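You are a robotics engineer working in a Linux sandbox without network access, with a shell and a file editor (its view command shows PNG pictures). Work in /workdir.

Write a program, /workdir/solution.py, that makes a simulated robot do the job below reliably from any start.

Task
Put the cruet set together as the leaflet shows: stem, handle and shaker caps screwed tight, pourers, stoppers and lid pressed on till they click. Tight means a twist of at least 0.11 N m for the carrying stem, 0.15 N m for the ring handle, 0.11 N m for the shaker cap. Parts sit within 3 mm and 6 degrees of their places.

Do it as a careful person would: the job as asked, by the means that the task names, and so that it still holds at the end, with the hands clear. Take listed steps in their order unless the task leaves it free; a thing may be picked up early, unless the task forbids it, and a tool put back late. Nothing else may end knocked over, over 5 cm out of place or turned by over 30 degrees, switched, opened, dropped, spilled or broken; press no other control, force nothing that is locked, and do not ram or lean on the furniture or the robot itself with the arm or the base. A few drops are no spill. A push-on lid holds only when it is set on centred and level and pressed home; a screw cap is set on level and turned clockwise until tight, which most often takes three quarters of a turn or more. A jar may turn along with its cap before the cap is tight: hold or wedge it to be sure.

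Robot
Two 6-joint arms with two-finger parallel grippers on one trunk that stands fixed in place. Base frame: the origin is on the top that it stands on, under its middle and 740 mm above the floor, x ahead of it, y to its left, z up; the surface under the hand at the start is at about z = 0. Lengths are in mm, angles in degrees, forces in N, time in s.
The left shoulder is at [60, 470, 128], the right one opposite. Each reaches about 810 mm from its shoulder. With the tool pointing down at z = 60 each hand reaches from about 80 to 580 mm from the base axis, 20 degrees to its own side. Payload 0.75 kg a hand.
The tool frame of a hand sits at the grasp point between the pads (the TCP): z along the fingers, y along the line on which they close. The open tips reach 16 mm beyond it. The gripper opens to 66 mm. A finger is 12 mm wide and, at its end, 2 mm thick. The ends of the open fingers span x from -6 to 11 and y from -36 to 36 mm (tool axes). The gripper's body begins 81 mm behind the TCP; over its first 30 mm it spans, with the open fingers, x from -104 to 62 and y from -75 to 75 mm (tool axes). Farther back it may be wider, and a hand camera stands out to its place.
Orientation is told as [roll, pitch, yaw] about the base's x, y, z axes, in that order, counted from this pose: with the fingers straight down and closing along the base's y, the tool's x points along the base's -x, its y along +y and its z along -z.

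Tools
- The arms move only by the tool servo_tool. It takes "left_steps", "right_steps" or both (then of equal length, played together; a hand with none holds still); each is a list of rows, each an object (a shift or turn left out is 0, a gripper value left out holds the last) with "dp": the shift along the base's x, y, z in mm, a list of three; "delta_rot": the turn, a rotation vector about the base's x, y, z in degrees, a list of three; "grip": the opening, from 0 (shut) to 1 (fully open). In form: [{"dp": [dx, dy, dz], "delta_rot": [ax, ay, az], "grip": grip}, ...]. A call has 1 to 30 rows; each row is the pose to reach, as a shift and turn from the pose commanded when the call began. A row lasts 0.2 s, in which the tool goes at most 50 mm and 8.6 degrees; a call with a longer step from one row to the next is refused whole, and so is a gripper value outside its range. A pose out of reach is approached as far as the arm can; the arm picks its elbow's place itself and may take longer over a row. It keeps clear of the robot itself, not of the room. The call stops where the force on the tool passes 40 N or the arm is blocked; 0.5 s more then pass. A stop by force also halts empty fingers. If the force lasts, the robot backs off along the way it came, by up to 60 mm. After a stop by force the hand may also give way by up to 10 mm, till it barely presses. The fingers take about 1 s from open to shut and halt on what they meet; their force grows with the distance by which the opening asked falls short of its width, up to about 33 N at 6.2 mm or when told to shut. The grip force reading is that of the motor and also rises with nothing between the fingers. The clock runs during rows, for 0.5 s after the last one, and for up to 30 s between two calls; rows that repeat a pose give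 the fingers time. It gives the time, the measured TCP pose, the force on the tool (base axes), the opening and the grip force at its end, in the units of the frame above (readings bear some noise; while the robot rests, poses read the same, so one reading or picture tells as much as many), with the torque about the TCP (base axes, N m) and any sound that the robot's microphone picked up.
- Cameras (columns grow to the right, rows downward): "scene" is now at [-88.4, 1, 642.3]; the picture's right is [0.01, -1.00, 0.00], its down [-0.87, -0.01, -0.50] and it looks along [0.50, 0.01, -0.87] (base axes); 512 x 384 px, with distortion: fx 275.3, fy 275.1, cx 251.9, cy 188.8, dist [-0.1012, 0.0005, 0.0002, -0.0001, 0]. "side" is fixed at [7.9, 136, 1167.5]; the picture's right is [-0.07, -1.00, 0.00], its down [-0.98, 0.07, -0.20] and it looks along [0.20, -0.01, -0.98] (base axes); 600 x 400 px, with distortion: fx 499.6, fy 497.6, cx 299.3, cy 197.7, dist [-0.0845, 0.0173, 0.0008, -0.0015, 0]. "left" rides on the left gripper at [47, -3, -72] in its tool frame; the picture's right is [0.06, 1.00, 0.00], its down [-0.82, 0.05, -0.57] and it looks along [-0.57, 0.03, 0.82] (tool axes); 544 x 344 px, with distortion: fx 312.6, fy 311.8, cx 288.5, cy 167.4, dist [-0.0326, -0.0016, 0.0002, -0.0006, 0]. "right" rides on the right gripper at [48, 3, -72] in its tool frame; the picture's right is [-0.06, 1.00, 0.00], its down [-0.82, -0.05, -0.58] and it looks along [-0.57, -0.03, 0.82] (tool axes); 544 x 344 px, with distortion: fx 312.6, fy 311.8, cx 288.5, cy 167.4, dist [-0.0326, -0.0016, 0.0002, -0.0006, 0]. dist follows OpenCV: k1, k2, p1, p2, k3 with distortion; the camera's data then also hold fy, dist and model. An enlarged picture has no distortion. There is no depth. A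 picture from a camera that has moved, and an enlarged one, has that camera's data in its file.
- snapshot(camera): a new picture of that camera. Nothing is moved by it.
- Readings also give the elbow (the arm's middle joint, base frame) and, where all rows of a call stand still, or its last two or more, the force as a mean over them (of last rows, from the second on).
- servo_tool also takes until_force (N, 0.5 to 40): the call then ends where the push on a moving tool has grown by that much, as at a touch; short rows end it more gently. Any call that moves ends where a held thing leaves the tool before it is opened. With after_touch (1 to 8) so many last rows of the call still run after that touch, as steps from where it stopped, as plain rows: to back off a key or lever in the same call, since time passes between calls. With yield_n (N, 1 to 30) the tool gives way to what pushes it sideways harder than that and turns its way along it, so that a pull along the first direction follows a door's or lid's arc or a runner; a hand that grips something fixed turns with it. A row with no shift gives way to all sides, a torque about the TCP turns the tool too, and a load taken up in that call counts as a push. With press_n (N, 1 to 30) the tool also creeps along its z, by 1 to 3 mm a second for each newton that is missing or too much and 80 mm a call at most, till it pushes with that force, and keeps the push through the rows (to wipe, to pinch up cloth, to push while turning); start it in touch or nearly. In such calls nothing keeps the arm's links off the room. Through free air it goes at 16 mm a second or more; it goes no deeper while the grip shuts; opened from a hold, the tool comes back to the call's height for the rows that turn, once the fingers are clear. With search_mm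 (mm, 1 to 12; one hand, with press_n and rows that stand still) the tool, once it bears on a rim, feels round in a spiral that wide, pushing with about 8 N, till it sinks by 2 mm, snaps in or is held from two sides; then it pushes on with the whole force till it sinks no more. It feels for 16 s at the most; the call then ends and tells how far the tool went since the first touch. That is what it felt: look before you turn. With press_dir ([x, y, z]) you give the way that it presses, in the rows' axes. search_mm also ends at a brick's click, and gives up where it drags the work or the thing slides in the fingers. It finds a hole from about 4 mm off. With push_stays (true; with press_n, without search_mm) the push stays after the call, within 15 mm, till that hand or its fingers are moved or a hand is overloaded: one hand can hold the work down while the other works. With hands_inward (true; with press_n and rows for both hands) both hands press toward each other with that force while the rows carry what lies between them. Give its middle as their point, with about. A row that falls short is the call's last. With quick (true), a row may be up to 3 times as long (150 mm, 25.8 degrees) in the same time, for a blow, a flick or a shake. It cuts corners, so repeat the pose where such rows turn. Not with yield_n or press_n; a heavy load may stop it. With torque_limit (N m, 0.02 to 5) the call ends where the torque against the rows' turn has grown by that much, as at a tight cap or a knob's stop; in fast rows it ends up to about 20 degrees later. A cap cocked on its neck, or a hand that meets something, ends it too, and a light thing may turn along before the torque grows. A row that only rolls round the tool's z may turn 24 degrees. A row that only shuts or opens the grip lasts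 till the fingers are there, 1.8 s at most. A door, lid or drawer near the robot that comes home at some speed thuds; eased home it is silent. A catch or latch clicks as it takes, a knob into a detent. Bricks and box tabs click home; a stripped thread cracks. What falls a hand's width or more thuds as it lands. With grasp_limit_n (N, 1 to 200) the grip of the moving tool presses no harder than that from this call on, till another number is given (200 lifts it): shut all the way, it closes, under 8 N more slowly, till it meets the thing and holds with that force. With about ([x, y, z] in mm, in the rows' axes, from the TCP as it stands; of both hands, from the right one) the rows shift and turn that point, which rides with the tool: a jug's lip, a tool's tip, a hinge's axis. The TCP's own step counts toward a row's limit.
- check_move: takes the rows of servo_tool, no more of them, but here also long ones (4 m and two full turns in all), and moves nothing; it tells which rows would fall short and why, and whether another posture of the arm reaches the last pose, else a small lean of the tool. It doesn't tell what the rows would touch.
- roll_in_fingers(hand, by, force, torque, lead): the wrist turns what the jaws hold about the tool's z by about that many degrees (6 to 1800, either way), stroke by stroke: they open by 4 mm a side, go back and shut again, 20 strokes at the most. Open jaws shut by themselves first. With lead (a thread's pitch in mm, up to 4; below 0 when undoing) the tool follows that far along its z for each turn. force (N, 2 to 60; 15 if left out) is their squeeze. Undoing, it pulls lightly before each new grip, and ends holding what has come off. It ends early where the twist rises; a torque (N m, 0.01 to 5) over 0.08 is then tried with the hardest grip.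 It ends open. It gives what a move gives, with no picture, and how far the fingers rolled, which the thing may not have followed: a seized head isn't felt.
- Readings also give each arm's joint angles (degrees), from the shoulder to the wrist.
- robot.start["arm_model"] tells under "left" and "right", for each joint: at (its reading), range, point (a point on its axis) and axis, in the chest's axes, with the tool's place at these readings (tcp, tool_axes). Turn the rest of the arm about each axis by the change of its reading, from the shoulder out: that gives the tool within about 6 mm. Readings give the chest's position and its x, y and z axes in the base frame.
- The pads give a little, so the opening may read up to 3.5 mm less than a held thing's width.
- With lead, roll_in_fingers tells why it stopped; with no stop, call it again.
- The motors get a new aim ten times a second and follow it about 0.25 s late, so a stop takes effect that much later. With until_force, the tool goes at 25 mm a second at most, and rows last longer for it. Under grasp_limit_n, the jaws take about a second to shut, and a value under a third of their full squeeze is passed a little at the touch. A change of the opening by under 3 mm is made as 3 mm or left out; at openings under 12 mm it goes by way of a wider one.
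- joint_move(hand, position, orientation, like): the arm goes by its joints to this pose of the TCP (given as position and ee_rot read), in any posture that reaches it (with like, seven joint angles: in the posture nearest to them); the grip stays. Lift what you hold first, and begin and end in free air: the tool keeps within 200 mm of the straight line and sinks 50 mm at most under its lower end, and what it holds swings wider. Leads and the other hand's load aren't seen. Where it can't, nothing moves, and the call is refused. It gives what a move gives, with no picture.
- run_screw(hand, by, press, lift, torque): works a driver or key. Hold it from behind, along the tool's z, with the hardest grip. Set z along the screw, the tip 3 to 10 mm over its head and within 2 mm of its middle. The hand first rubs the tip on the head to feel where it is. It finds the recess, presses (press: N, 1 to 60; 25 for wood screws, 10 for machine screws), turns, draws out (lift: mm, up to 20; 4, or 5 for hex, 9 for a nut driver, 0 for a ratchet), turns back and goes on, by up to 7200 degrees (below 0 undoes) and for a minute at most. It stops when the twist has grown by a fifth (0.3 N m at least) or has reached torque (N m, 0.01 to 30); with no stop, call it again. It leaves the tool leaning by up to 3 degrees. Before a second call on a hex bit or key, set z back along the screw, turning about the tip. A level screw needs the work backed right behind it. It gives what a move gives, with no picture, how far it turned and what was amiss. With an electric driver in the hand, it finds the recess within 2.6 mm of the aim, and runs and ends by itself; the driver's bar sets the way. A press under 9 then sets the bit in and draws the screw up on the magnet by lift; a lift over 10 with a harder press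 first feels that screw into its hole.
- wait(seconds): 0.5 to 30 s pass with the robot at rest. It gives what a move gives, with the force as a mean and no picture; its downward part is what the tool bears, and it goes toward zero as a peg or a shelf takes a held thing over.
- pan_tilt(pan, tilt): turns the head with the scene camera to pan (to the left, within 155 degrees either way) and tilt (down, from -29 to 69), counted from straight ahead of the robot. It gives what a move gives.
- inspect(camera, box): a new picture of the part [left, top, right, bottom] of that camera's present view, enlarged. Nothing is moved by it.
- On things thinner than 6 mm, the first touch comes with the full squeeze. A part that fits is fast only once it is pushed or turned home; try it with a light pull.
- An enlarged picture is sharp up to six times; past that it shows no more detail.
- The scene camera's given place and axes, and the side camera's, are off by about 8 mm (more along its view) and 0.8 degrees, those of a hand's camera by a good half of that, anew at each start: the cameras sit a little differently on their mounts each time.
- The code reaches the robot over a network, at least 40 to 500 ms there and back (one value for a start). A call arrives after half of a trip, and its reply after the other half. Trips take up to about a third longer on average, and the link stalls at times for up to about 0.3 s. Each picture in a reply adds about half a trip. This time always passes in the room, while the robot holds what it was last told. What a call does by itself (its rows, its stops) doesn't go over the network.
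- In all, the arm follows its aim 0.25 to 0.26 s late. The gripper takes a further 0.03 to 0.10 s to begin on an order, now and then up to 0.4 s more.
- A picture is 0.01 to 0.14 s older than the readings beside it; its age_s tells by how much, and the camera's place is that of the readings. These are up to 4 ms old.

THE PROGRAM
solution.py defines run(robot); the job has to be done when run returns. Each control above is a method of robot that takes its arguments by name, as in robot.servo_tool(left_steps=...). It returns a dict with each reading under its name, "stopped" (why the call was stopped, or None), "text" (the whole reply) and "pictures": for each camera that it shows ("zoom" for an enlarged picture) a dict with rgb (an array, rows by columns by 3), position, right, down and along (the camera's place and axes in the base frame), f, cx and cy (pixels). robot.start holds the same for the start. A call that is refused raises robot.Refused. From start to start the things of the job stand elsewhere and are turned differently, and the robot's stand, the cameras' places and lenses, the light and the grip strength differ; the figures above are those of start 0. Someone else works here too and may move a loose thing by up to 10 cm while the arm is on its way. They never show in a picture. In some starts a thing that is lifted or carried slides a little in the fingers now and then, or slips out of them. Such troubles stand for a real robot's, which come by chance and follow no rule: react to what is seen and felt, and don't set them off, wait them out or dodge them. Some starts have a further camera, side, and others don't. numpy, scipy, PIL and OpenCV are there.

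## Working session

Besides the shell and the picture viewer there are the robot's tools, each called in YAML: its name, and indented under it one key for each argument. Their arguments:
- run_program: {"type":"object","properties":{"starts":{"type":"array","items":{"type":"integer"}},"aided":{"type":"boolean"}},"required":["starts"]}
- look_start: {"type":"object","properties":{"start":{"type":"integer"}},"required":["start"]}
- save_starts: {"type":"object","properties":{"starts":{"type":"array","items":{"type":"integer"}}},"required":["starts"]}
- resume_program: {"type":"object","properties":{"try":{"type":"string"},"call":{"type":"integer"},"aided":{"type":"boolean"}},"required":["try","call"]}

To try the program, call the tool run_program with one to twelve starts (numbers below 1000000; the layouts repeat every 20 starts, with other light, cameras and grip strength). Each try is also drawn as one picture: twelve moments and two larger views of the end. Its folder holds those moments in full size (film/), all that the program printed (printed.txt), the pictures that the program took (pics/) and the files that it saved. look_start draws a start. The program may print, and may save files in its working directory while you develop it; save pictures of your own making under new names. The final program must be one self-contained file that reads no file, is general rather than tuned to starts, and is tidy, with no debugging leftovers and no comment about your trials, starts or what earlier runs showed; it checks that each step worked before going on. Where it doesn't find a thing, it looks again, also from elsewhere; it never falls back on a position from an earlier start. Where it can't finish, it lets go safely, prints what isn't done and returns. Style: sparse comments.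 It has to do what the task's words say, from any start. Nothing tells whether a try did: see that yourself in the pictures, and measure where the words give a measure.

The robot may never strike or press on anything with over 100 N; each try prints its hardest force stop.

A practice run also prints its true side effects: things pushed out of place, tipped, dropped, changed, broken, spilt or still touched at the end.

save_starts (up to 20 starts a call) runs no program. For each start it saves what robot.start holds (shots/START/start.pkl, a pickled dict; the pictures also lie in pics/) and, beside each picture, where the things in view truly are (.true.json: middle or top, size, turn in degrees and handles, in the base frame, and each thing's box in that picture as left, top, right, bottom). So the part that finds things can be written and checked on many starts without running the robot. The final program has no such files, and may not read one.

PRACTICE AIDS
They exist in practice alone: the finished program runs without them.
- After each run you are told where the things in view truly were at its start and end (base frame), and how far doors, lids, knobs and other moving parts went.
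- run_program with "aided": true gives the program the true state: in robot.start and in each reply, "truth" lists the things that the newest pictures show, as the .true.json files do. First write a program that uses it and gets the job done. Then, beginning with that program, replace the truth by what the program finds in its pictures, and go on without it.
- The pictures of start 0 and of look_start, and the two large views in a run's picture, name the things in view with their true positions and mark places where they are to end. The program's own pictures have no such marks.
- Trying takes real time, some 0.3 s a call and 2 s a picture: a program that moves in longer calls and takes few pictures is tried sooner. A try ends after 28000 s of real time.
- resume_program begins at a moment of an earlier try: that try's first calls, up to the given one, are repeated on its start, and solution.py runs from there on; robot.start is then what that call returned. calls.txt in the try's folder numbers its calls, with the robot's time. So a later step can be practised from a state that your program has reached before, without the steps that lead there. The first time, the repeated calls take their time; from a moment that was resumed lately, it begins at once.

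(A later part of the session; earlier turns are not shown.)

```bash
cd /workdir; cat src/arm.py
```

```text
# ---------------------------------------------------------------- cameras and arms

class Setback(Exception):
    """A step did not work out and has to be begun again."""


def enlarge(robot, name, camera, points, least=1 / 6):
    """A picture of the part of a camera's view that holds the given points."""
    lens = robot.start['pictures'][name]
    size = np.array(lens['rgb'].shape[1::-1], float)
    c = apply(inv(camera), points)
    xy = np.clip(c[:, :2] / np.maximum(c[:, 2:], 10), -1.1, 1.1)
    uv = xy * (1 + lens['dist'][0] * (xy ** 2).sum(1, keepdims=True)) * lens['f'] + [lens['cx'], lens['cy']]
    low, high = np.clip(uv.min(0), 0, size), np.clip(uv.max(0), 0, size)
    half = size / 2 * np.clip(max((high - low) / size), least, 1)
    centre = np.clip((low + high) / 2, half, size - half)
    box = np.clip(np.round(np.r_[centre - half, centre + half]), 0, np.r_[size, size])
    return robot.inspect(camera=name, box=[int(b) for b in box])['pictures']['zoom']


def padded(points, margin):
    return np.concatenate([points + s * margin * axis for s in (-1, 1) for axis in (X, Y)])


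def between(hand, a, b, stride, swing):
    """Tool frames along the line from one set of joint angles (left out) to another, in steps no longer than given."""
    rough = [fk(hand, q) for q in np.linspace(a, b, 6)]
    gaps = np.array([pose_gap(T, U) for T, U in zip(rough, rough[1:])]).reshape(-1, 2, 3)
    n = int(5 * (np.linalg.norm(gaps, axis=2) / [stride, swing]).max()) + 1
    return [fk(hand, q) for q in np.linspace(a, b, n + 1)[1:]]


class Arm:
    """One arm. Its poses are true ones: the readings, corrected by the calibrated joint offsets.

    The joints sag under the arm's weight and lag in friction, and the commanded pose, aim, allows for both:
    drive tells from -1 to 1 which way each joint is being moved, and trim is the sag learnt on the spot.
    """

    GIVE = np.array([0.3, 0.18, 0.18, 2.0, 2.0, 3.0])  # degrees for each N m

    def __init__(self, robot, hand):
        self.robot, self.hand = robot, hand
        self.offsets, self.drive, self.trim = np.zeros((3, 6))
        self.load = self.in_hand = None
        self.heard = set()
        self.note({**robot.start, 'text': ''})
        self.aim, self.adrift = self.aim_for(self.pose), True
        self.nominal = self.mount = inv(self.read) @ camera_frame(robot.start['pictures'][hand])

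    def note(self, reply):
        self.reply, self.read = reply, read_pose(reply, self.hand)
        self.width, self.joints = reply[self.hand + '_width'], ik(self.hand, self.read)
        self.heard.update(sound for sound in ('snap', 'click', 'crack') if sound in reply['text'])
        if self.load:
            self.load.pose = self.pose @ self.in_hand

    @property
    def pose(self):
        return fk(self.hand, ik(self.hand, self.read) + self.offsets)

    def aim_for(self, T, force=0.0):
        """The next command on a path: it brings the tool to a frame, where it bears down with a force."""
        q, reach = ik(self.hand, T) - self.offsets, np.linalg.norm(span(self.hand, T)[:2])
        if force:
            levers = np.array([(fk(self.hand, q + 0.01 * e) - fk(self.hand, q))[2, 3] for e in np.eye(6)])
            q = q - self.GIVE * force * levers / np.radians(0.01) / 1000
        self.drive, self.joints = np.clip(self.drive + (q - self.joints) / 0.04, -1, 1), q
        sag, lag = [0, 0.0023 * reach, 0.57, 0, 0, 0], [0.23, 0.0012 * reach, 0.35, 0.11, 0.06, 0.25]
        return fk(self.hand, q - self.trim - sag + self.drive * lag)

    def anchor(self):
        """Sets the command anew in free air, since a stop leaves it unknown."""
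        if self.adrift:
            aim = self.aim_for(self.pose)
            rot = Rotation.from_matrix(aim[:3, :3] @ DOWN).as_euler('xyz', degrees=True)
            try:
                self.note(self.robot.joint_move(hand=self.hand, position=aim[:3, 3].tolist(), orientation=rot.tolist(),
                                                like=list(self.reply[self.hand + '_joint angles'])))
                self.aim, self.adrift = aim, False
            except self.robot.Refused:
                pass

    def send(self, rows, **options):
        self.note(self.robot.servo_tool(**{self.hand + '_steps': rows}, **options))
        if self.reply['stopped']:
            self.aim, self.adrift = self.read, True
        if self.load and self.width < self.load.kind.width - 7:
            lost, self.load = self.load, None
            lost.pose = None
            raise Setback(f'the {lost.name} has slipped out of the fingers')
        return self.reply['stopped']

    def command(self, aims, **options):
        """Runs through commanded frames; tells why it stopped early, if it did."""
        path = [self.aim]
        for T in aims:
            last, gap = path[-1], pose_gap(T, path[-1])
            n = int(max(np.linalg.norm(gap[:3]) / 45, np.linalg.norm(gap[3:]) / 8.2)) + 1
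            path += [step_pose(last, gap * k / n) for k in range(1, n + 1)]
        for part in np.array_split(path[1:], 1 + (len(path) - 2) // 30):
            gaps = [pose_gap(T, self.aim).tolist() for T in part]
            self.aim = part[-1]
            if self.send([{'dp': g[:3], 'delta_rot': g[3:]} for g in gaps], **options):
                return self.reply['stopped']
        return None

    def play(self, poses, **options):
        return self.command([self.aim_for(T) for T in poses], **options)

    def follow(self, postures):
        """Moves through free air along a path of joint angles, starting and ending gently."""
        path, self.trim = [fk(self.hand, postures[0])], np.zeros(6)
        path += [T for a, b in zip(postures, postures[1:]) for T in between(self.hand, a, b, 38.0, 7.5)]
        first, last = (step_pose(T, pose_gap(U, T) / 2) for T, U in (path[:2], path[-2:]))
        if self.play([first, *path[1:-1], last, path[-1], path[-1]]):
            raise Setback(f'the {self.hand} arm was stopped on its way')

    def glide(self, a, b, stride=4.0):
        """Moves straight from one tool frame to a nearby one."""
        gap = pose_gap(b, a)
        n = int(max(np.linalg.norm(gap[:3]) / stride, np.linalg.norm(gap[3:]) / 6)) + 1
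        if self.play([step_pose(a, gap * min(k, n) / n) for k in range(1, n + 2)]):
            raise Setback(f'the {self.hand} hand was stopped')

    def settle(self, T, point, gaps=(), way=Z, within=0.7):
        """Brings a point of the tool to where it lies at T, by way of halts at gaps before it; returns the miss."""
        here = self.pose
        for k, gap in enumerate((*gaps, 0, 0, 0, 0)):
            goal = shifted(T, gap * way)
            self.glide(here, goal, stride=4 + gap / 4 + np.linalg.norm((goal - here)[:3, 3]) / 8)
            here, miss = goal, apply(self.pose, point) - apply(goal, point)
            log('   settle', k, gap, miss)
            if not gap and np.linalg.norm(miss * [1, 1, 0.5]) < within * (1 + 0.25 * (k - len(gaps))):
                break
            error = wrap(ik(self.hand, self.pose) - ik(self.hand, goal))
            self.trim = np.clip(self.trim + (0.5 if k else 0.85) * error, -1.2, 1.2)
        return miss

    @property
    def twist(self):
        """The torque against a clockwise turn, with the wrist's own friction in it."""
        return -self.read[:3, 2] @ self.reply[self.hand + '_torque']

    def open_to(self, width):
        if abs(width - self.width) > 2:
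            self.send([{'grip': float(np.clip(width / 66.0, 0, 1))}], grasp_limit_n=200)

    def shut(self):
        self.send([{'grip': 0.0}] * 3, grasp_limit_n=200)

    def view(self, points, least=0.35, masked=True):
        picture = enlarge(self.robot, self.hand, self.pose @ self.mount, points, least)
        self.read = camera_frame(picture) @ inv(self.nominal)
        tool = self.pose
        view = View(picture, tool @ self.mount)
        if masked:
            pts = finger_points(self.width, (TIP, -10, -50))
            for finger in (pts[pts[:, 1] >= 0], pts[pts[:, 1] <= 0]):
                uv = np.clip(view.project(apply(tool, finger)), -9000, 9000)
                cv2.fillConvexPoly(view.covered, cv2.convexHull(uv.astype(np.int32)), 1)
            view.covered = cv2.dilate(view.covered, np.ones((2 * int(view.f / 150) + 1,) * 2, np.uint8))
        return view

    def find_mount(self):
        """Finds where the camera really sits from the fingers in its picture."""
        for width in (40, 30, 52):
            self.open_to(width)
            tool = self.pose
            view = self.view(apply(tool, padded(finger_points(self.width, (TIP, -15)), 6)), masked=False)
            view.camera = self.nominal
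            starts = [frame(d * self.nominal[:3, 2]) for d in range(-24, 25, 4)]
            fit = max((refine([view], [Fingers(self.width)], np.eye(4), belief(8, 0.5), search=14, start=T)
                       for T in starts), key=lambda f: f.share)
            if fit.share > 0.8:
                self.mount = inv(fit.pose) @ self.nominal
                return
        raise Setback(f'the {self.hand} camera does not show its fingers')
```

```bash
cd /workdir; sed -n 1,420p src/job.py
```

```text
# ---------------------------------------------------------------- keeping track of the table

STEPS = [  # part, kind, tint, base; its height on the base when home, and when it first meets the mouth
    ('stem', STEM, 'steel', 'block', BLOCK_TOP, 46.0),
    ('oil cruet', OIL, 'green', 'block', POCKET_FLOOR, BLOCK_TOP),
    ('vinegar cruet', VINEGAR, 'red', 'block', POCKET_FLOOR, BLOCK_TOP),
    ('oil pourer', OIL_POURER, 'green', 'oil cruet', 93.0, 105.0),
    ('vinegar pourer', VINEGAR_POURER, 'red', 'vinegar cruet', 80.0, 92.0),
    ('oil stopper', OIL_STOPPER, 'green', 'oil pourer', 23.1, 37.3),
    ('vinegar stopper', VINEGAR_STOPPER, 'red', 'vinegar pourer', 23.1, 37.3),
    ('salt shaker', SHAKER, 'white', 'block', POCKET_FLOOR, BLOCK_TOP),
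    ('pepper shaker', SHAKER, 'black', 'block', POCKET_FLOOR, BLOCK_TOP),
    ('salt cap', CAP, 'grey', 'salt shaker', 52.5, 62.0),
    ('pepper cap', CAP, 'grey', 'pepper shaker', 52.5, 62.0),
    ('pot', POT, 'blue', 'block', POCKET_FLOOR, BLOCK_TOP),
    ('lid', LID, 'wood', 'pot', 62.0, 70.0),
    ('ring', RING, 'steel', 'stem', 120.0, 130.0)]
THREADS = {STEM: (1440, 0.11), CAP: (540, 0.11), RING: (1440, 0.15)}  # length in degrees, twist when tight
PUSH_FITS = (*POURERS, *STOPPERS, LID)
TIPPY = (*POURERS, *STOPPERS)
HOVER = 24


class Seat:
    """Where a part belongs on its base, and how deep it goes in or on from the first touch."""

    def __init__(self, base, place, depth):
        self.base, self.place, self.depth = base, place, depth

    @property
    def pose(self):
        return self.base.pose @ self.place


class Bench:
    """The things on the table as last seen, and the cameras and arms that look at them."""

    def __init__(self, robot):
        self.robot = robot
        self.arms = [Arm(robot, hand) for hand in SIDE]
        self.head_error = np.eye(4)
        self.block = Thing('block', BLOCK, 'wood')
        self.trays = [Thing('tray', TRAY, 'white') for _ in SIDE]
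        self.cups = [Thing('cup', CUP, 'pale') for _ in SIDE]
        self.parts = {}
        for name, kind, tint, base, height, mouth in STEPS:
            part = self.parts[name] = Thing(name, kind, tint)
            part.seat = Seat(self.parts.get(base, self.block), frame([*SEATS.get(name, (0, 0)), height]), mouth - height)

    def things(self):
        return [t for t in (self.block, *self.trays, *self.parts.values(), *self.cups) if t.pose is not None]

    def move_block(self, T):
        self.block.pose = T
        for part in self.parts.values():
            if part.base:
                part.pose = part.base.pose @ part.place

    def far_edge(self):
        return max([apply(t.pose, sheet(*(BLOCK_HALF if t is self.block else TRAY_HALF), 0))[:, 0].max()
                    for t in self.things() if t.kind in (BLOCK, TRAY)], default=480.0)

    def room(self, *skip):
        """The table and what stands on it; what lies behind the trays is given a wide berth."""
        skip, far = [*skip, *(arm.load for arm in self.arms)], self.far_edge()
        prisms = FIXTURES + [p for t in self.things() if t not in skip for p in t.prisms()]
        prisms += [(0, 0, 0, 2000, 2000, 0, -3 if self.things() else 150),
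                   (far + 540, 0, 0, 500, 2000, 0, 130), (far + 570, 0, 0, 500, 2000, 0, 320)]
        return Room(prisms)

    def travel(self, arm, T):
        arm.anchor()
        arm.follow(route(self.room(), arm, T))

    def park(self, *arms):
        for arm in arms:
            state = state_of(arm.pose)
            lean = np.clip(state[5], -25, 25) if arm.load else 0
            T = frame_of([250, 540 * SIDE[arm.hand], 240, 20 * SIDE[arm.hand], 0, lean])
            if np.linalg.norm(state[:3] - T[:3, 3]) > 35:
                self.travel(arm, T)

    def make_way(self, arm):
        self.park(*(other for other in self.arms if other is not arm))

    def overview(self):
        self.park(*self.arms)
        view = panorama(self.robot)
        view.camera = self.head_error @ view.camera
        return view

    def survey(self, view):
        """Checks in the head camera's view that everything is where it was, and seeks what is not."""
        finder = Finder(view)
        for thing in (self.block, *self.trays):
            fit, poses = Fit(None, 0.0, 0), stances(thing.kind, False)
            if thing.pose is not None:
                fit = finder.judge(thing, thing.pose, 8, self.things())
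                poses = [T for T in poses if thing is not self.block or T[:3, 0] @ thing.pose[:3, 0] > 0]
            if fit.share < 0.5:
                fit = max(fit, finder.locate(thing, poses, (50, -480), (520, 480)), key=lambda f: f.share)
            log('   survey', thing.name, round(fit.share, 2))
            if fit.share > 0.3:
                thing.pose = standing(view.on_level(view.project(fit.pose[:3, 3]), 0), bearing(fit.pose[:, 0]))
                finder.accept(thing)
            elif thing is self.block:
                raise Setback('the block is not to be seen')
        self.move_block(self.block.pose)
        missing, held = [], [arm.load for arm in self.arms]
        for part in sorted(self.parts.values(), key=lambda p: (list(TINTS).index(p.tint), -p.kind.height)):
            if part not in held:
                fit = Fit(None, 0.0, 0) if part.pose is None else finder.judge(part, part.pose, 3, self.things())
                SHARES.append(f'{part.name[:3]}{part.name.split()[-1][:2]}={fit.share:.2f}')  # dev
                if fit.share < SEEN:
                    missing.append(part)
                    continue
                if not part.base:
                    part.pose = shifted(rested(part.kind, fit.pose), (part.pose - fit.pose)[2, 3] * Z)
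                finder.accept(part)
        log('   survey', *SHARES); SHARES.clear()
        self.seek(finder, missing, (0, -560), (self.far_edge() + 30, 560))
        for cup, tray in zip(self.cups, self.trays):
            if tray.pose is not None:
                fit = finder.locate(cup, stances(CUP, False), tray.pose[:2, 3] - 90, tray.pose[:2, 3] + 90)
                cup.pose = rested(CUP, fit.pose) if fit.share > 0.55 else None
                log('   survey cup', round(fit.share, 2), fit.pose is not None and apply(inv(tray.pose), fit.pose[:3, 3]))

    def seek(self, finder, missing, low, high):
        """Searches for parts between two corners: first for sure matches, then for doubtful and toppled ones."""
        for least in (SURE, SEEN + 0.05):
            for part in missing:
                if part not in finder.known and (least == SURE or not part.done):
                    fit = finder.locate(part, stances(part.kind, part.kind in TIPPY or least < SURE), low, high)
                    log('   seek', part.name, round(fit.share, 2), fit.pose is not None and (fit.pose[:3, 3], fit.pose[:3, 2]), TRUE(part, fit.pose))
                    if fit.share > least:
                        part.pose, part.base, part.done = rested(part.kind, fit.pose), None, False
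                        finder.accept(part)

    def look_around(self, part):
        """Searches the table with the hands' cameras for a part that the head does not see."""
        for x, y in itertools.product((280, 140, 400), (260, -260, 80, -80, 420, -420)):
            arm, target = self.arms[y < 0], np.array([x, y, 0.0])
            T = lookout(self.room(), arm, target, 0, 20, 300)
            if T is not None and arm.load is None:
                self.make_way(arm)
                self.travel(arm, T)
                arm.open_to(66)
                finder = Finder(arm.view(padded(target[None], 130)))
                for thing in self.things():
                    finder.accept(thing)
                self.seek(finder, [part], target[:2] - 130, target[:2] + 130)
                if part.pose is not None:
                    return
        part.not_at.clear()
        raise Setback(f'the {part.name} is not to be found')

    def calibrate(self):
        """Finds each arm's joint offsets, and the block's place, from views of the block in varied postures."""
        seen, guess, x = [], self.block.pose, np.zeros(15)

        def block_at(x):
            return step_pose(guess, np.r_[x[12:14], 0, 0, 0, x[14]])

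        def misfit(x):
            out = [x[:12] / np.tile([1, 0.7, 0.7, 2.5, 2, 3], 2), x[12:] / [8, 8, 1.5]]
            for k, q, camera, pose, weight in seen:
                truly = fk(self.arms[k].hand, q + x[6 * k:6 * k + 6]) @ self.arms[k].mount
                out.append(weight @ pose_gap(camera @ inv(truly) @ block_at(x), pose))
            return np.concatenate(out)

        for k, arm in enumerate(self.arms):
            arm.find_mount()
            arm.open_to(66)
            for posture in ((0, 0, 290), (-70, -20, 260), (-140, 15, 270), (0, -35, 240), (70, 10, 260), (140, 25, 290)):
                T = lookout(self.room(), arm, apply(self.block.pose, BLOCK_TOP * Z), *posture)
                if T is None:
                    continue
                self.travel(arm, T)
                view = arm.view(padded(apply(self.block.pose, BLOCK.points), 25))
                fit = refine([view], BLOCK.shapes, self.block.pose, belief(20, 3), search=35)
                fit = refine([view], BLOCK.shapes, self.block.pose, belief(20, 3), start=fit.pose)
                if fit.share > SURE and fit.count > 80:
                    spread = np.linalg.inv(fit.information + 1e-6 * np.eye(6)) + np.diag([0.25] * 3 + [0.02] * 3)
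                    seen.append((k, ik(arm.hand, arm.read), view.camera, fit.pose,
                                 np.linalg.inv(np.linalg.cholesky(spread))))
                    x = optimize.least_squares(misfit, x, loss='soft_l1', f_scale=1.5).x
                    self.arms[0].offsets, self.arms[1].offsets = x[:6], x[6:12]
                    self.block.pose = block_at(x)
            self.park(arm)
            if sum(entry[0] == k for entry in seen) < 3:
                raise Setback(f'the {arm.hand} camera has too few views of the block')
        log('CALIBRATED', len(seen), x, np.abs(misfit(x)).max(), TRUE(self.block))

    def prepare(self):
        """Finds the things, and brings the arms and the head camera into agreement about them."""
        self.robot.pan_tilt(pan=0, tilt=60)
        view = self.overview()
        self.survey(view)
        before = refine([view], BLOCK.shapes, self.block.pose, belief(12, [1, 1, 8])).pose
        self.calibrate()
        view = self.overview()
        after = refine([view], BLOCK.shapes, before, belief(12, [1, 1, 8]))
        if after.share < 0.5 or np.linalg.norm(view.project(after.pose[:3, 3]) - view.project(before[:3, 3])) > 2:
            raise Setback('the block was moved while the arms were being calibrated')
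        change = self.block.pose @ inv(after.pose)
        self.head_error, view.camera = change @ self.head_error, change @ view.camera
        for thing in (*self.trays, *self.parts.values()):
            thing.pose = None
        self.survey(view)
        first, second = self.parts['salt cap'], self.parts['pepper cap']
        if first.pose is not None and second.pose is not None:
            salt, pepper = (self.parts[name].pose for name in ('salt shaker', 'pepper shaker'))
            if salt is not None and pepper is not None and (first.pose - second.pose)[:3, 3] @ (salt - pepper)[:3, 3] < 0:
                first.pose, second.pose = second.pose, first.pose

    def examine(self, arm, thing, search=10.0, about=None, others=()):
        """Fits a thing that is not in the hand to a new picture, from its pose and from any others given."""
        kind, guesses = thing.kind, []
        if kind is RING and thing.upright:
            others = [thing.pose @ standing([0, 0, 0], yaw) for yaw in (-32, -16, 16, 32)]
        for T in (thing.pose, *others):
            pivot = (apply(T, kind.height / 2 * Z) if about is None else about) - T[:3, 3]
            guesses.append((T, belief([6, 6, 1.5], [0.5, 0.5, 8] if T[2, 2] > 0.9 else [3, 3, 15], pivot=pivot)))
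        view = arm.view(padded(apply(thing.pose, kind.points), search + 3))
        return best_fit(view, kind, guesses, screens(thing, thing.pose, self.things()), search)

    def examine_load(self, arm):
        """Fits the held thing to a new picture; it may have slid or swung between the pads."""
        part = arm.load
        view = arm.view(padded(apply(part.pose, part.kind.points), 8))
        tool = arm.pose
        T = tool @ arm.in_hand
        prior = belief([3, 0.4, 3], [0.8, 4, 1.5], tool[:3, :3], apply(tool, PAD) - T[:3, 3])
        fit = best_fit(view, part.kind, [(T, prior)], (), 7, (tool[:3, 0], tool[:3, 2]))
        if fit.share > SEEN:
            arm.in_hand, part.pose = inv(tool) @ fit.pose, fit.pose

    def sight(self, arm, thing, point, search=7.0):
        """Where a point of the set truly is, as a frame; the whole set is then taken to be shifted alike."""
        fit = self.examine(arm, thing, search, about=apply(thing.pose, point))
        if fit.share < SEEN:
            raise Setback(f'the {thing.name} is not where it was seen')
        found = standing(apply(fit.pose, point), bearing(fit.pose[:, 0]))
        T = shifted(self.block.pose, (found[:3, 3] - apply(thing.pose, point)) * [1, 1, 0])
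        self.move_block(spun(T, bearing((inv(T) @ found)[:, 0]), found[:3, 3]) if thing is self.block else T)
        return found


# ---------------------------------------------------------------- the job

class Job(Bench):

    def __init__(self, robot):
        super().__init__(robot)
        self.chance, self.setbacks = np.random.default_rng(1), 0
        self.origin = None

    def whim(self):
        """A cost at random, so that a step which has failed is tried another way."""
        return self.chance.uniform(0, 3 * self.setbacks)

    def best_take(self, room, arm, kind, pose, lean):
        options = []
        for spin, cost in grip_spins(kind, pose):
            T = pose @ grasp(kind, spin, lean)
            cost += awkwardness(room, arm.hand, T, kind.width + 2 * PLAY, way_out(kind, pose, T))
            options.append((cost + self.whim(), T))
        return cheapest(options)

    def best_put(self, room, arm, part, in_hand, goal):
        """The best tool frame for bringing a held part to a goal; the ring would rather lie along the block."""
        kind, options = part.kind, []
        for spin in range(0, 360, 90 if kind is SHAKER else 15) if goal[2, 2] > 0.9 else [0]:
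            pose = goal @ standing([0, 0, 0], spin)
            T = pose @ inv(in_hand)
            cost = awkwardness(room, arm.hand, T, kind.width + 2 * PLAY, way_out(kind, pose, T), (part.seat.depth + HOVER) * Z)
            options.append((cost + self.whim() + 6 * (kind is RING and spin % 180 > 0), T))
        return cheapest(options)

    def plan_carrying(self, room, part, start, goal, most=np.inf):
        """The cost, arm and tool frame of the best way to take a part from one pose to another.

        A lean below zero brings the camera low, where it sees the seat badly.
        """
        if start[2, 2] > 0.9:
            leans = [((lean / (15 if lean > 0 else 12)) ** 2, lean) for lean in range(-35, 45, 5)]
        elif goal[2, 2] > 0.9:
            leans = [(((lean - 68) / 15) ** 2, lean) for lean in range(45, 110, 6)]
        else:
            leans = [((more / 15) ** 2, s * (90 + more)) for more in range(-30, 31, 10) for s in (-1, 1)]
        best = (most, None, None)
        for (cost, lean), arm in itertools.product(sorted(leans), self.arms):
            near = max(np.linalg.norm(T[:3, 3] - shoulder(arm.hand)) for T in (start, goal)) < 780
            if cost < best[0] and near and fits_in_hand(part.kind, lean):
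                first, take = self.best_take(room, arm, part.kind, start, lean)
                if cost + first < best[0]:
                    second, put = self.best_put(room, arm, part, inv(take) @ start, goal)
                    best = cheapest([best, (cost + first + second, arm, take)])
        return best

    def stopovers(self, room, part):
        """Poses in which a part could be set down in free space: near the middle, and near where it is."""
        spots = np.array([(x, y, 0.0) for x in range(100, 480, 20) for y in range(-400, 401, 20)])
        spots[:, 2] = ground(spots, self.things())
        pegs = [(*apply(t.pose, peg)[:2], 0, 0, 0, 5, 20) for t in self.trays if t.pose is not None for peg in PEGS]
        around = Room([p for p in room.prisms if p[6] > TRAY_FLOOR] + pegs)
        spots = spots[around.gaps(spots * [1, 1, 0]) > 29]
        for target in ((60, 0, 0), part.middle, (400, 0, 0), (200, 130, 0), (200, -130, 0)):
            for spot in sorted(spots, key=lambda spot: np.linalg.norm(spot - target))[:1]:
                poses = [shifted(T, spot) for T in stances(part.kind, True) if (T[2, 2] > 0.9) == part.upright]
                yield from (T for T in poses[::1 + len(poses) // 10] if around.clearance(apply(T, part.kind.points)) > 6)

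    def choose(self, part):
        """The arm and tool frame that take a part, and where it is first set down if that is much easier."""
        room, seat = self.room(part), part.seat.pose
        best = (*self.plan_carrying(room, part, part.pose, seat), None)
        direct = best[0]  # dev
        for stop in self.stopovers(room, part) if best[0] > 10 else ():
            second, arm, _ = self.plan_carrying(room, part, stop, seat, min(best[0], 30) - 6)
            if arm:
                first, arm, take = self.plan_carrying(room, part, part.pose, stop, best[0] - 6 - second)
                best = (first + second + 6, arm, take, stop) if arm else best
        if best[1] is None:
            raise Setback(f'neither arm can bring the {part.name} to its place')
        log('CHOOSE', part.name, best[1].hand, round(best[0], 1), round(direct, 1), round(angle(-best[2][:3, 2], part.pose[:3, 2])), state_of(best[2]), best[3] is not None and (best[3][:3, 3], best[3][:3, 2]))
        return best[1:]

    def descend(self, arm, part, take, opening):
        """Brings the open fingers from above a part to either side of it."""
        out = way_out(part.kind, part.pose, take)
        arm.open_to(opening)
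        miss = arm.settle(take, PAD, (np.linalg.norm(out) - 12, 5), unit(out), within=1.3)
        if np.linalg.norm(miss) > 4:
            raise Setback(f'the fingers do not get down to the {part.name}')

    def grip(self, arm, part, width):
        arm.shut()
        if abs(arm.width - width + 1.5) > 3.5:
            raise Setback(f'the {part.name} is not between the fingers')

    def let_go(self, arm, part, opening):
        """Opens the fingers and draws them clear."""
        here, arm.load = arm.pose, None
        arm.open_to(opening)
        arm.glide(here, shifted(here, way_out(part.kind, part.pose, here)), stride=10)

    def inspect(self, arm, part):
        """Finds a loose part anew from close by; tells whether it was about where it was taken to be."""
        kind, before = part.kind, part.pose
        arm.open_to(min(kind.width + 30, 66))
        spot = np.r_[part.middle[:2], ground(part.middle[None], self.things())]
        unsure = kind in TIPPY or not part.upright
        fit = self.examine(arm, part, others=[shifted(T, spot) for T in stances(kind, True)] if unsure else ())
        if fit.share < SEEN:
            part.not_at.append(spot)
            part.pose = None
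            raise Setback(f'the {part.name} is not where it was seen')
        part.pose = rested(kind, fit.pose)
        if part.upright and not kind.period:
            part.pose = standing(part.pose[:3, 3], bearing(before[:, 0]))
        log('   found', pose_gap(part.pose, before), TRUE(part))
        return np.abs(pose_gap(part.pose, before) / [12, 12, 12, 15, 15, 15]).max() < 1

    def pick_up(self, arm, part, take):
        kind = part.kind
        self.descend(arm, part, take, kind.width + 2 * PLAY)
        self.grip(arm, part, kind.width)
        in_hand = inv(arm.pose) @ part.pose
        in_hand[1, 3] -= apply(in_hand, kind.grip_height * Z)[1]
        self.origin, part.turned, part.snapped = part.pose, 0.0, False
        arm.load, arm.in_hand = part, in_hand
        part.not_at.clear()
        self.examine_load(arm)
        arm.glide(take, shifted(take, 30 * Z), stride=5)

    def put_down(self, arm, goal):
        part = arm.load
        self.examine_load(arm)
        cost, put = self.best_put(self.room(), arm, part, arm.in_hand, goal)
        if cost == np.inf:
            goal, put = self.origin, self.origin @ inv(arm.in_hand)
        self.make_way(arm)
        self.travel(arm, shifted(put, 30 * Z))
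        self.examine_load(arm)
        put = self.seating(arm, goal, put)
        arm.settle(shifted(put, 4 * Z), arm.in_hand[:3, 3], [12], within=1.5)
        arm.glide(shifted(put, 4 * Z), shifted(put, -1.5 * Z), stride=2)
        self.let_go(arm, part, part.kind.width + 2 * PLAY)
        part.pose = rested(part.kind, put @ arm.in_hand)

    def fetch(self, part):
        """Picks a part up so that it can be brought to its seat; returns the arm that holds it."""
        for _ in range(6):
            (arm, take, stopover), planned = self.choose(part), part.pose
            self.make_way(arm)
            self.travel(arm, shifted(take, way_out(part.kind, planned, take)))
            if self.inspect(arm, part):
                self.pick_up(arm, part, part.pose @ inv(planned) @ take)
                if stopover is None:
                    return arm
                self.put_down(arm, stopover)
        raise Setback(f'no hold is found on the {part.name}')

    def seating(self, arm, goal, like):
        """The tool frame near the given one that brings the held part to a goal."""
        spin = bearing((inv(goal) @ like @ arm.in_hand)[:, 0])
        if arm.load.kind is SHAKER:
            spin = 90 * round(spin / 90)
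        return goal @ standing([0, 0, 0], spin) @ inv(arm.in_hand)

    def insert(self, arm):
        """Carries the held part over its seat and feels it into the mouth."""
        part, seat = arm.load, arm.load.seat
        self.examine_load(arm)
        cost, put = self.best_put(self.room(), arm, part, arm.in_hand, seat.pose)
        if cost == np.inf:
            self.put_down(arm, self.origin)
            raise Setback(f'the {part.name} cannot be brought to its place as it is held')
```

```bash
cd /workdir; sed -n '421,$p' src/job.py
```

```text
        self.make_way(arm)
        self.travel(arm, shifted(put, (seat.depth + HOVER) * Z))
        arm.heard.clear()
        for k in range(12):
            self.examine_load(arm)
            if k % 3 == 0:
                goal = self.sight(arm, seat.base, seat.place[:3, 3])
            put = self.seating(arm, goal, put)
            nudge = turn(137.5 * k * Z) @ X * 0.65 * np.sqrt(max(k - 1, 0))
            above, below = (shifted(put, nudge + (seat.depth + dz) * Z) for dz in (4, -7))
            arm.settle(above, arm.in_hand[:3, 3], (4,) if k % 3 else (9, 4))
            log('   above', k, nudge[:2], part.pose[:3, 3] - goal[:3, 3])
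            arm.glide(above, below, stride=3)
            log('   peck', k, part.pose[:3, 3] - goal[:3, 3], 'mouth', round(seat.depth, 1), 'across', put[:2, 1])
            if part.pose[2, 3] < goal[2, 3] + seat.depth - 3:
                break
            arm.glide(below, shifted(above, (HOVER - 4 if k % 3 == 2 else 10) * Z))
        else:
            raise Setback(f'the {part.name} does not go into its place')
        arm.glide(below, shifted(put, nudge - 2 * Z), stride=3)
        log('   seated', part.name, 'pecks', k + 1, part.pose[:3, 3] - goal[:3, 3], part.pose[:3, 2])
        part.base = seat.base
        part.place = seat.place @ standing([0, 0, 0], bearing((inv(seat.pose) @ part.pose)[:, 0]))
        part.place[2, 3] += np.clip(part.pose[2, 3] - goal[2, 3], 0, seat.depth - 3) * (part.kind in (*THREADS, *PUSH_FITS))
        self.let_go(arm, part, part.kind.width + 2 * PLAY)
        part.snapped = bool(arm.heard & {'snap', 'click'})
        self.move_block(self.block.pose)
        fit = self.examine(arm, part, search=5)
        off = fit.pose[:3, 3] - goal[:3, 3]
        log('   placed', part.name, round(fit.share, 2), off, TRUE(part, fit.pose), TRUE(seat.base))
        if fit.share > SEEN and (np.hypot(off[0], off[1]) > 5 or off[2] > max(seat.depth / 2, 8)):
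            part.pose, part.base = rested(part.kind, fit.pose), None
            raise Setback(f'the {part.name} does not sit in its place')
        if fit.share < SEEN:
            raise Setback(f'the {part.name} is not where it was put')

    def swing(self, room, arm, part, hold, lean):
        """The widest range of headings, from high to low, through which a hand can turn on a part."""
        upright = standing(part.pose[:3, 3])
        best, run = [], []
        for heading in bearing(upright[:3, 3] - shoulder(arm.hand)) + np.arange(150, -151, -10):
            T = upright @ grasp(hold, heading, lean)
            free = (strain(arm.hand, shifted(T, 12 * Z)) < 6 and body_clearance(room, arm.hand, T) > 9
                    and room.clearance(apply(T, finger_points(self.gape(part)))) > 2.5)
            run = run + [heading] if free else []
            best = max(best, run, key=len)
        return (best[0], best[-1]) if best else (0, 0)

    def gape(self, part):
        return 62 if part.kind is RING else part.kind.width + 2 * PLAY

    def plan_turning(self, part):
        """The arm, its lean, its range of headings for each hold, and the tool frame by which it comes and goes.

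        The ring is held by its foot; where that leaves less than a half turn, across its hoop in between.
        """
        room, kind, best = self.room(part), part.kind, (np.inf,)
        for lean, arm in itertools.product((0, -8, 8, -15, 15, -22, 22, -29), self.arms):
            cost = (lean / 5) ** 2 + np.linalg.norm(part.middle - shoulder(arm.hand)) / 200 + self.whim()
            if cost > best[0] or not fits_in_hand(kind, lean):
                continue
            ranges = {kind: self.swing(room, arm, part, kind, lean)}
            (high, low), least = ranges[kind], 40
            width = high - low
            if kind is RING and width < 200:
                top, bottom = ranges[HOOP] = self.swing(room, arm, part, HOOP, lean)
                width, least = min(high - bottom, top - low, top - bottom + 20) - 20, 80
            if width < least:
                continue
            doors = [standing(part.pose[:3, 3]) @ grasp(kind, heading, lean + more)
                     for heading in np.arange(low, high + 1, 20) for more in (0, -10, -20) if fits_in_hand(kind, lean + more)]
            entry, door = cheapest([(awkwardness(room, arm.hand, T, self.gape(part), way_out(kind, part.pose, T))
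                                     + ((state_of(T)[5] - lean) / 12) ** 2, T) for T in doors])
            best = cheapest([best, (cost + 400 / width + entry / 3, arm, lean, ranges, door)])
        if best[0] == np.inf:
            raise Setback(f'neither hand has room to turn the {part.name}')
        log('SCREW', part.name, round(best[0], 1), best[1].hand, best[2], np.round(list(best[3].values())).tolist(), state_of(best[4]))
        return best[1:]

    def screw(self, part):
        """Turns a part in strokes, and in small steps toward the thread's end, till its twist has risen enough."""
        kind, (thread, tight) = part.kind, THREADS[part.kind]
        arm, lean, ranges, door = self.plan_turning(part)

        def tool(height, heading, lean):
            R = turn(heading * Z) @ turn(lean * Y) @ DOWN
            return frame(part.pose[:3, 3] + height * Z - R @ PAD, R)

        def look():
            found = self.sight(arm, part, kind.grip_height * Z)
            part.place = part.place @ standing([0, 0, 0], bearing((inv(part.pose) @ found)[:, 0]) * (kind is RING))
            self.move_block(self.block.pose)
            log('   look', found[:3, 3] - kind.grip_height * Z, round(bearing(found[:, 0])), TRUE(part), TRUE(self.block))

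        def shift_to(goal):
            arm.open_to(self.gape(part))
            arm.anchor()
            if arm.play([tool(*(here + (goal - here) * k)) for k in np.linspace(0, 1, 2 + int(max(abs(goal - here)) / 8))]):
                raise Setback(f'the {arm.hand} hand was stopped')
            return goal

        def stroke_from(hold):
            high, low = ranges[hold]
            start = high - (high - bearing(part.pose[:, 0]) - 90 * (hold is HOOP)) % 180 if kind is RING else high
            return low - start, hold, start

        middle, (heading, _, tilt) = np.mean(ranges[kind]), state_of(door)[3:]
        here = entry = np.array([kind.grip_height, middle + wrap(heading - middle), tilt])
        self.make_way(arm)
        self.travel(arm, shifted(door, way_out(kind, part.pose, door)))
        arm.open_to(min(self.gape(part) + 20, 66))
        look()
        self.descend(arm, part, tool(*here), self.gape(part))
        arm.heard.clear()
        felt, wary, limit = [], False, max(thread, part.turned) + 400
        while part.turned < limit and not part.done and 'crack' not in arm.heard:
            room_left, hold, start = cheapest(map(stroke_from, ranges))
            if room_left > -10:
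                break
            here = shift_to(np.array([hold.grip_height, start, lean]))
            look()
            if np.linalg.norm(apply(arm.pose, PAD) - apply(tool(*here), PAD)) > 1.2:
                arm.settle(tool(*here), PAD, within=1.0)
            self.grip(arm, part, hold.width)
            while here[1] > ranges[hold][1] + 4 and part.turned < limit and not part.done:
                free = 0 if wary else thread - 70 - part.turned
                step = min(here[1] - ranges[hold][1], max(min(free, 100), 6))
                headings = np.linspace(here[1], here[1] - step, 2 + int(step / 7.5))[1:]
                stop = arm.command([arm.aim_for(tool(here[0], h, lean), force=2) for h in headings], torque_limit=0.3)
                gone = step - wrap(state_of(arm.pose)[3] - headings[-1]) if stop else step
                here, part.turned = here - [0, gone, 0], part.turned + gone
                part.place = part.place @ standing([0, 0, 0], -gone)
                part.place[2, 3] = part.seat.place[2, 3] + 4 * max(0, 1 - part.turned / thread)
                self.move_block(self.block.pose)
                felt.append(arm.twist)
                if len(felt) > 8:
                    rise = np.array(felt[-5:]) - np.percentile(felt, 30) - tight
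                    part.done = min(rise[-2:]) > 0.06 and rise[-1] > 0.12 or rise.mean() > 0.04 or rise[-1] > 0.25
                log('   stroke', round(gone), round(part.turned), 'twist', round(arm.twist, 2), apply(arm.pose, PAD) - apply(tool(*here), PAD), stop or '')
                if stop:
                    wary = True
                    break
        here = shift_to(entry)
        self.let_go(arm, part, self.gape(part))
        look()
        if not part.done:
            raise Setback(f'the {part.name} does not get tight')

    def press(self, part):
        """Presses a part home with the fingertips, harder and harder till it snaps in."""
        kind = part.kind
        top, opening = (23.1, 13) if kind in POURERS else (kind.height, 0)
        room, rise, best = self.room(part), (kind.height - top + 24) * Z, (np.inf,)
        for lean, arm in itertools.product((0, -5, 5, -10, 10, -15, 15, -20, 20, -25, 25), self.arms):
            for spin in range(0, 360, 15) if (lean / 6) ** 2 < best[0] else ():
                R = turn(spin * Z) @ turn(lean * Y) @ DOWN
                cost = awkwardness(room, arm.hand, frame(apply(part.pose, top * Z) - R @ NAIL, R), opening, rise)
                best = cheapest([best, (cost + (lean / 6) ** 2 + self.whim(), arm, R)])
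        if best[0] == np.inf:
            raise Setback(f'neither hand can press on the {part.name}')
        _, arm, R = best
        log('PRESS', part.name, round(best[0], 1), arm.hand, state_of(frame(R=R))[3:])
        self.make_way(arm)
        self.travel(arm, frame(apply(part.pose, top * Z) - R @ NAIL + rise, R))
        arm.open_to(kind.width + 20)
        T = frame(self.sight(arm, part, top * Z)[:3, 3] - R @ NAIL, R)
        arm.open_to(opening)
        above = shifted(T, rise - 19 * Z)
        arm.settle(above, NAIL, [7], within=1.0)
        arm.heard.clear()
        arm.glide(above, T)
        for force in range(5, 60, 5):
            stop = arm.command([arm.aim_for(T, force - less) for less in (3, 1.5, 0)])
            log('   press', force, pose_gap(arm.pose, T), arm.reply[arm.hand + '_contact_force'], stop or '', arm.heard or '')
            if stop or arm.heard:
                break
        if not stop:
            arm.command([arm.aim_for(T, force * share) for share in (0.6, 0.3, 0)])
        arm.glide(T, shifted(T, rise), stride=8)
        if not arm.heard & {'snap', 'click'}:
            raise Setback(f'the {part.name} has not clicked')
        part.snapped, part.place[2, 3] = True, part.seat.place[2, 3]

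    def mount(self, part):
        self.survey(self.overview())
        if part.pose is None:
            self.look_around(part)
        if not part.base:
            self.insert(next((arm for arm in self.arms if arm.load), None) or self.fetch(part))
        if part.kind in THREADS:
            self.screw(part)
        if part.kind in PUSH_FITS and not part.snapped:
            self.press(part)
        part.done = True

    def withdraw(self, keep):
        """Takes the hands up and out of the way; what they hold is put back unless it is to be kept."""
        for arm in self.arms:
            if arm.load:
                arm.shut()
            elif arm.width < 56 and arm.reply[arm.hand + '_grip_force'] > 5:
                arm.open_to(arm.width + 2 * PLAY + 1)
            arm.anchor()
            here = arm.pose
            ways = [rise * Z for rise in (70, 45, 20) if strain(arm.hand, shifted(here, rise * Z)) < np.inf]
            if ways and self.room().clearance(apply(here, finger_points(arm.width)) - 20 * Z) < 25:
                arm.glide(here, shifted(here, ways[0]), stride=10)
            if arm.load and not keep:
                self.put_down(arm, self.origin)
        self.park(*self.arms)

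    def persist(self, step, *arguments):
        """Tries a step several times; tells whether it worked."""
        for self.setbacks in range(7):
            try:
                if self.setbacks:
                    self.withdraw(keep=self.setbacks % 3 > 0)
                step(*arguments)
                return True
            except (Setback, self.robot.Refused) as setback:
                print(f'Setback: {setback}')
                log('SETBACK', setback)
        return False

    def assemble(self):
        """Mounts the parts in their order, till a last look finds them all in place."""
        for _ in range(2 * len(self.parts)):
            if all(part.done for part in self.parts.values()):
                self.persist(lambda: self.survey(self.overview()))
            part = next((part for part in self.parts.values() if not part.done), None)
            if part: checkpoint(self, part.name.replace(' ', '_'))  # dev
            if part is None or not self.persist(self.mount, part):
                return


def run(robot):
    job = Job(robot)
    if job.persist(job.prepare):
        job.assemble()
    job.persist(job.withdraw, False)
    undone = [name for name, part in job.parts.items() if not part.done]
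    print('Not done: ' + ', '.join(undone) if undone else 'The cruet set is put together.')
```

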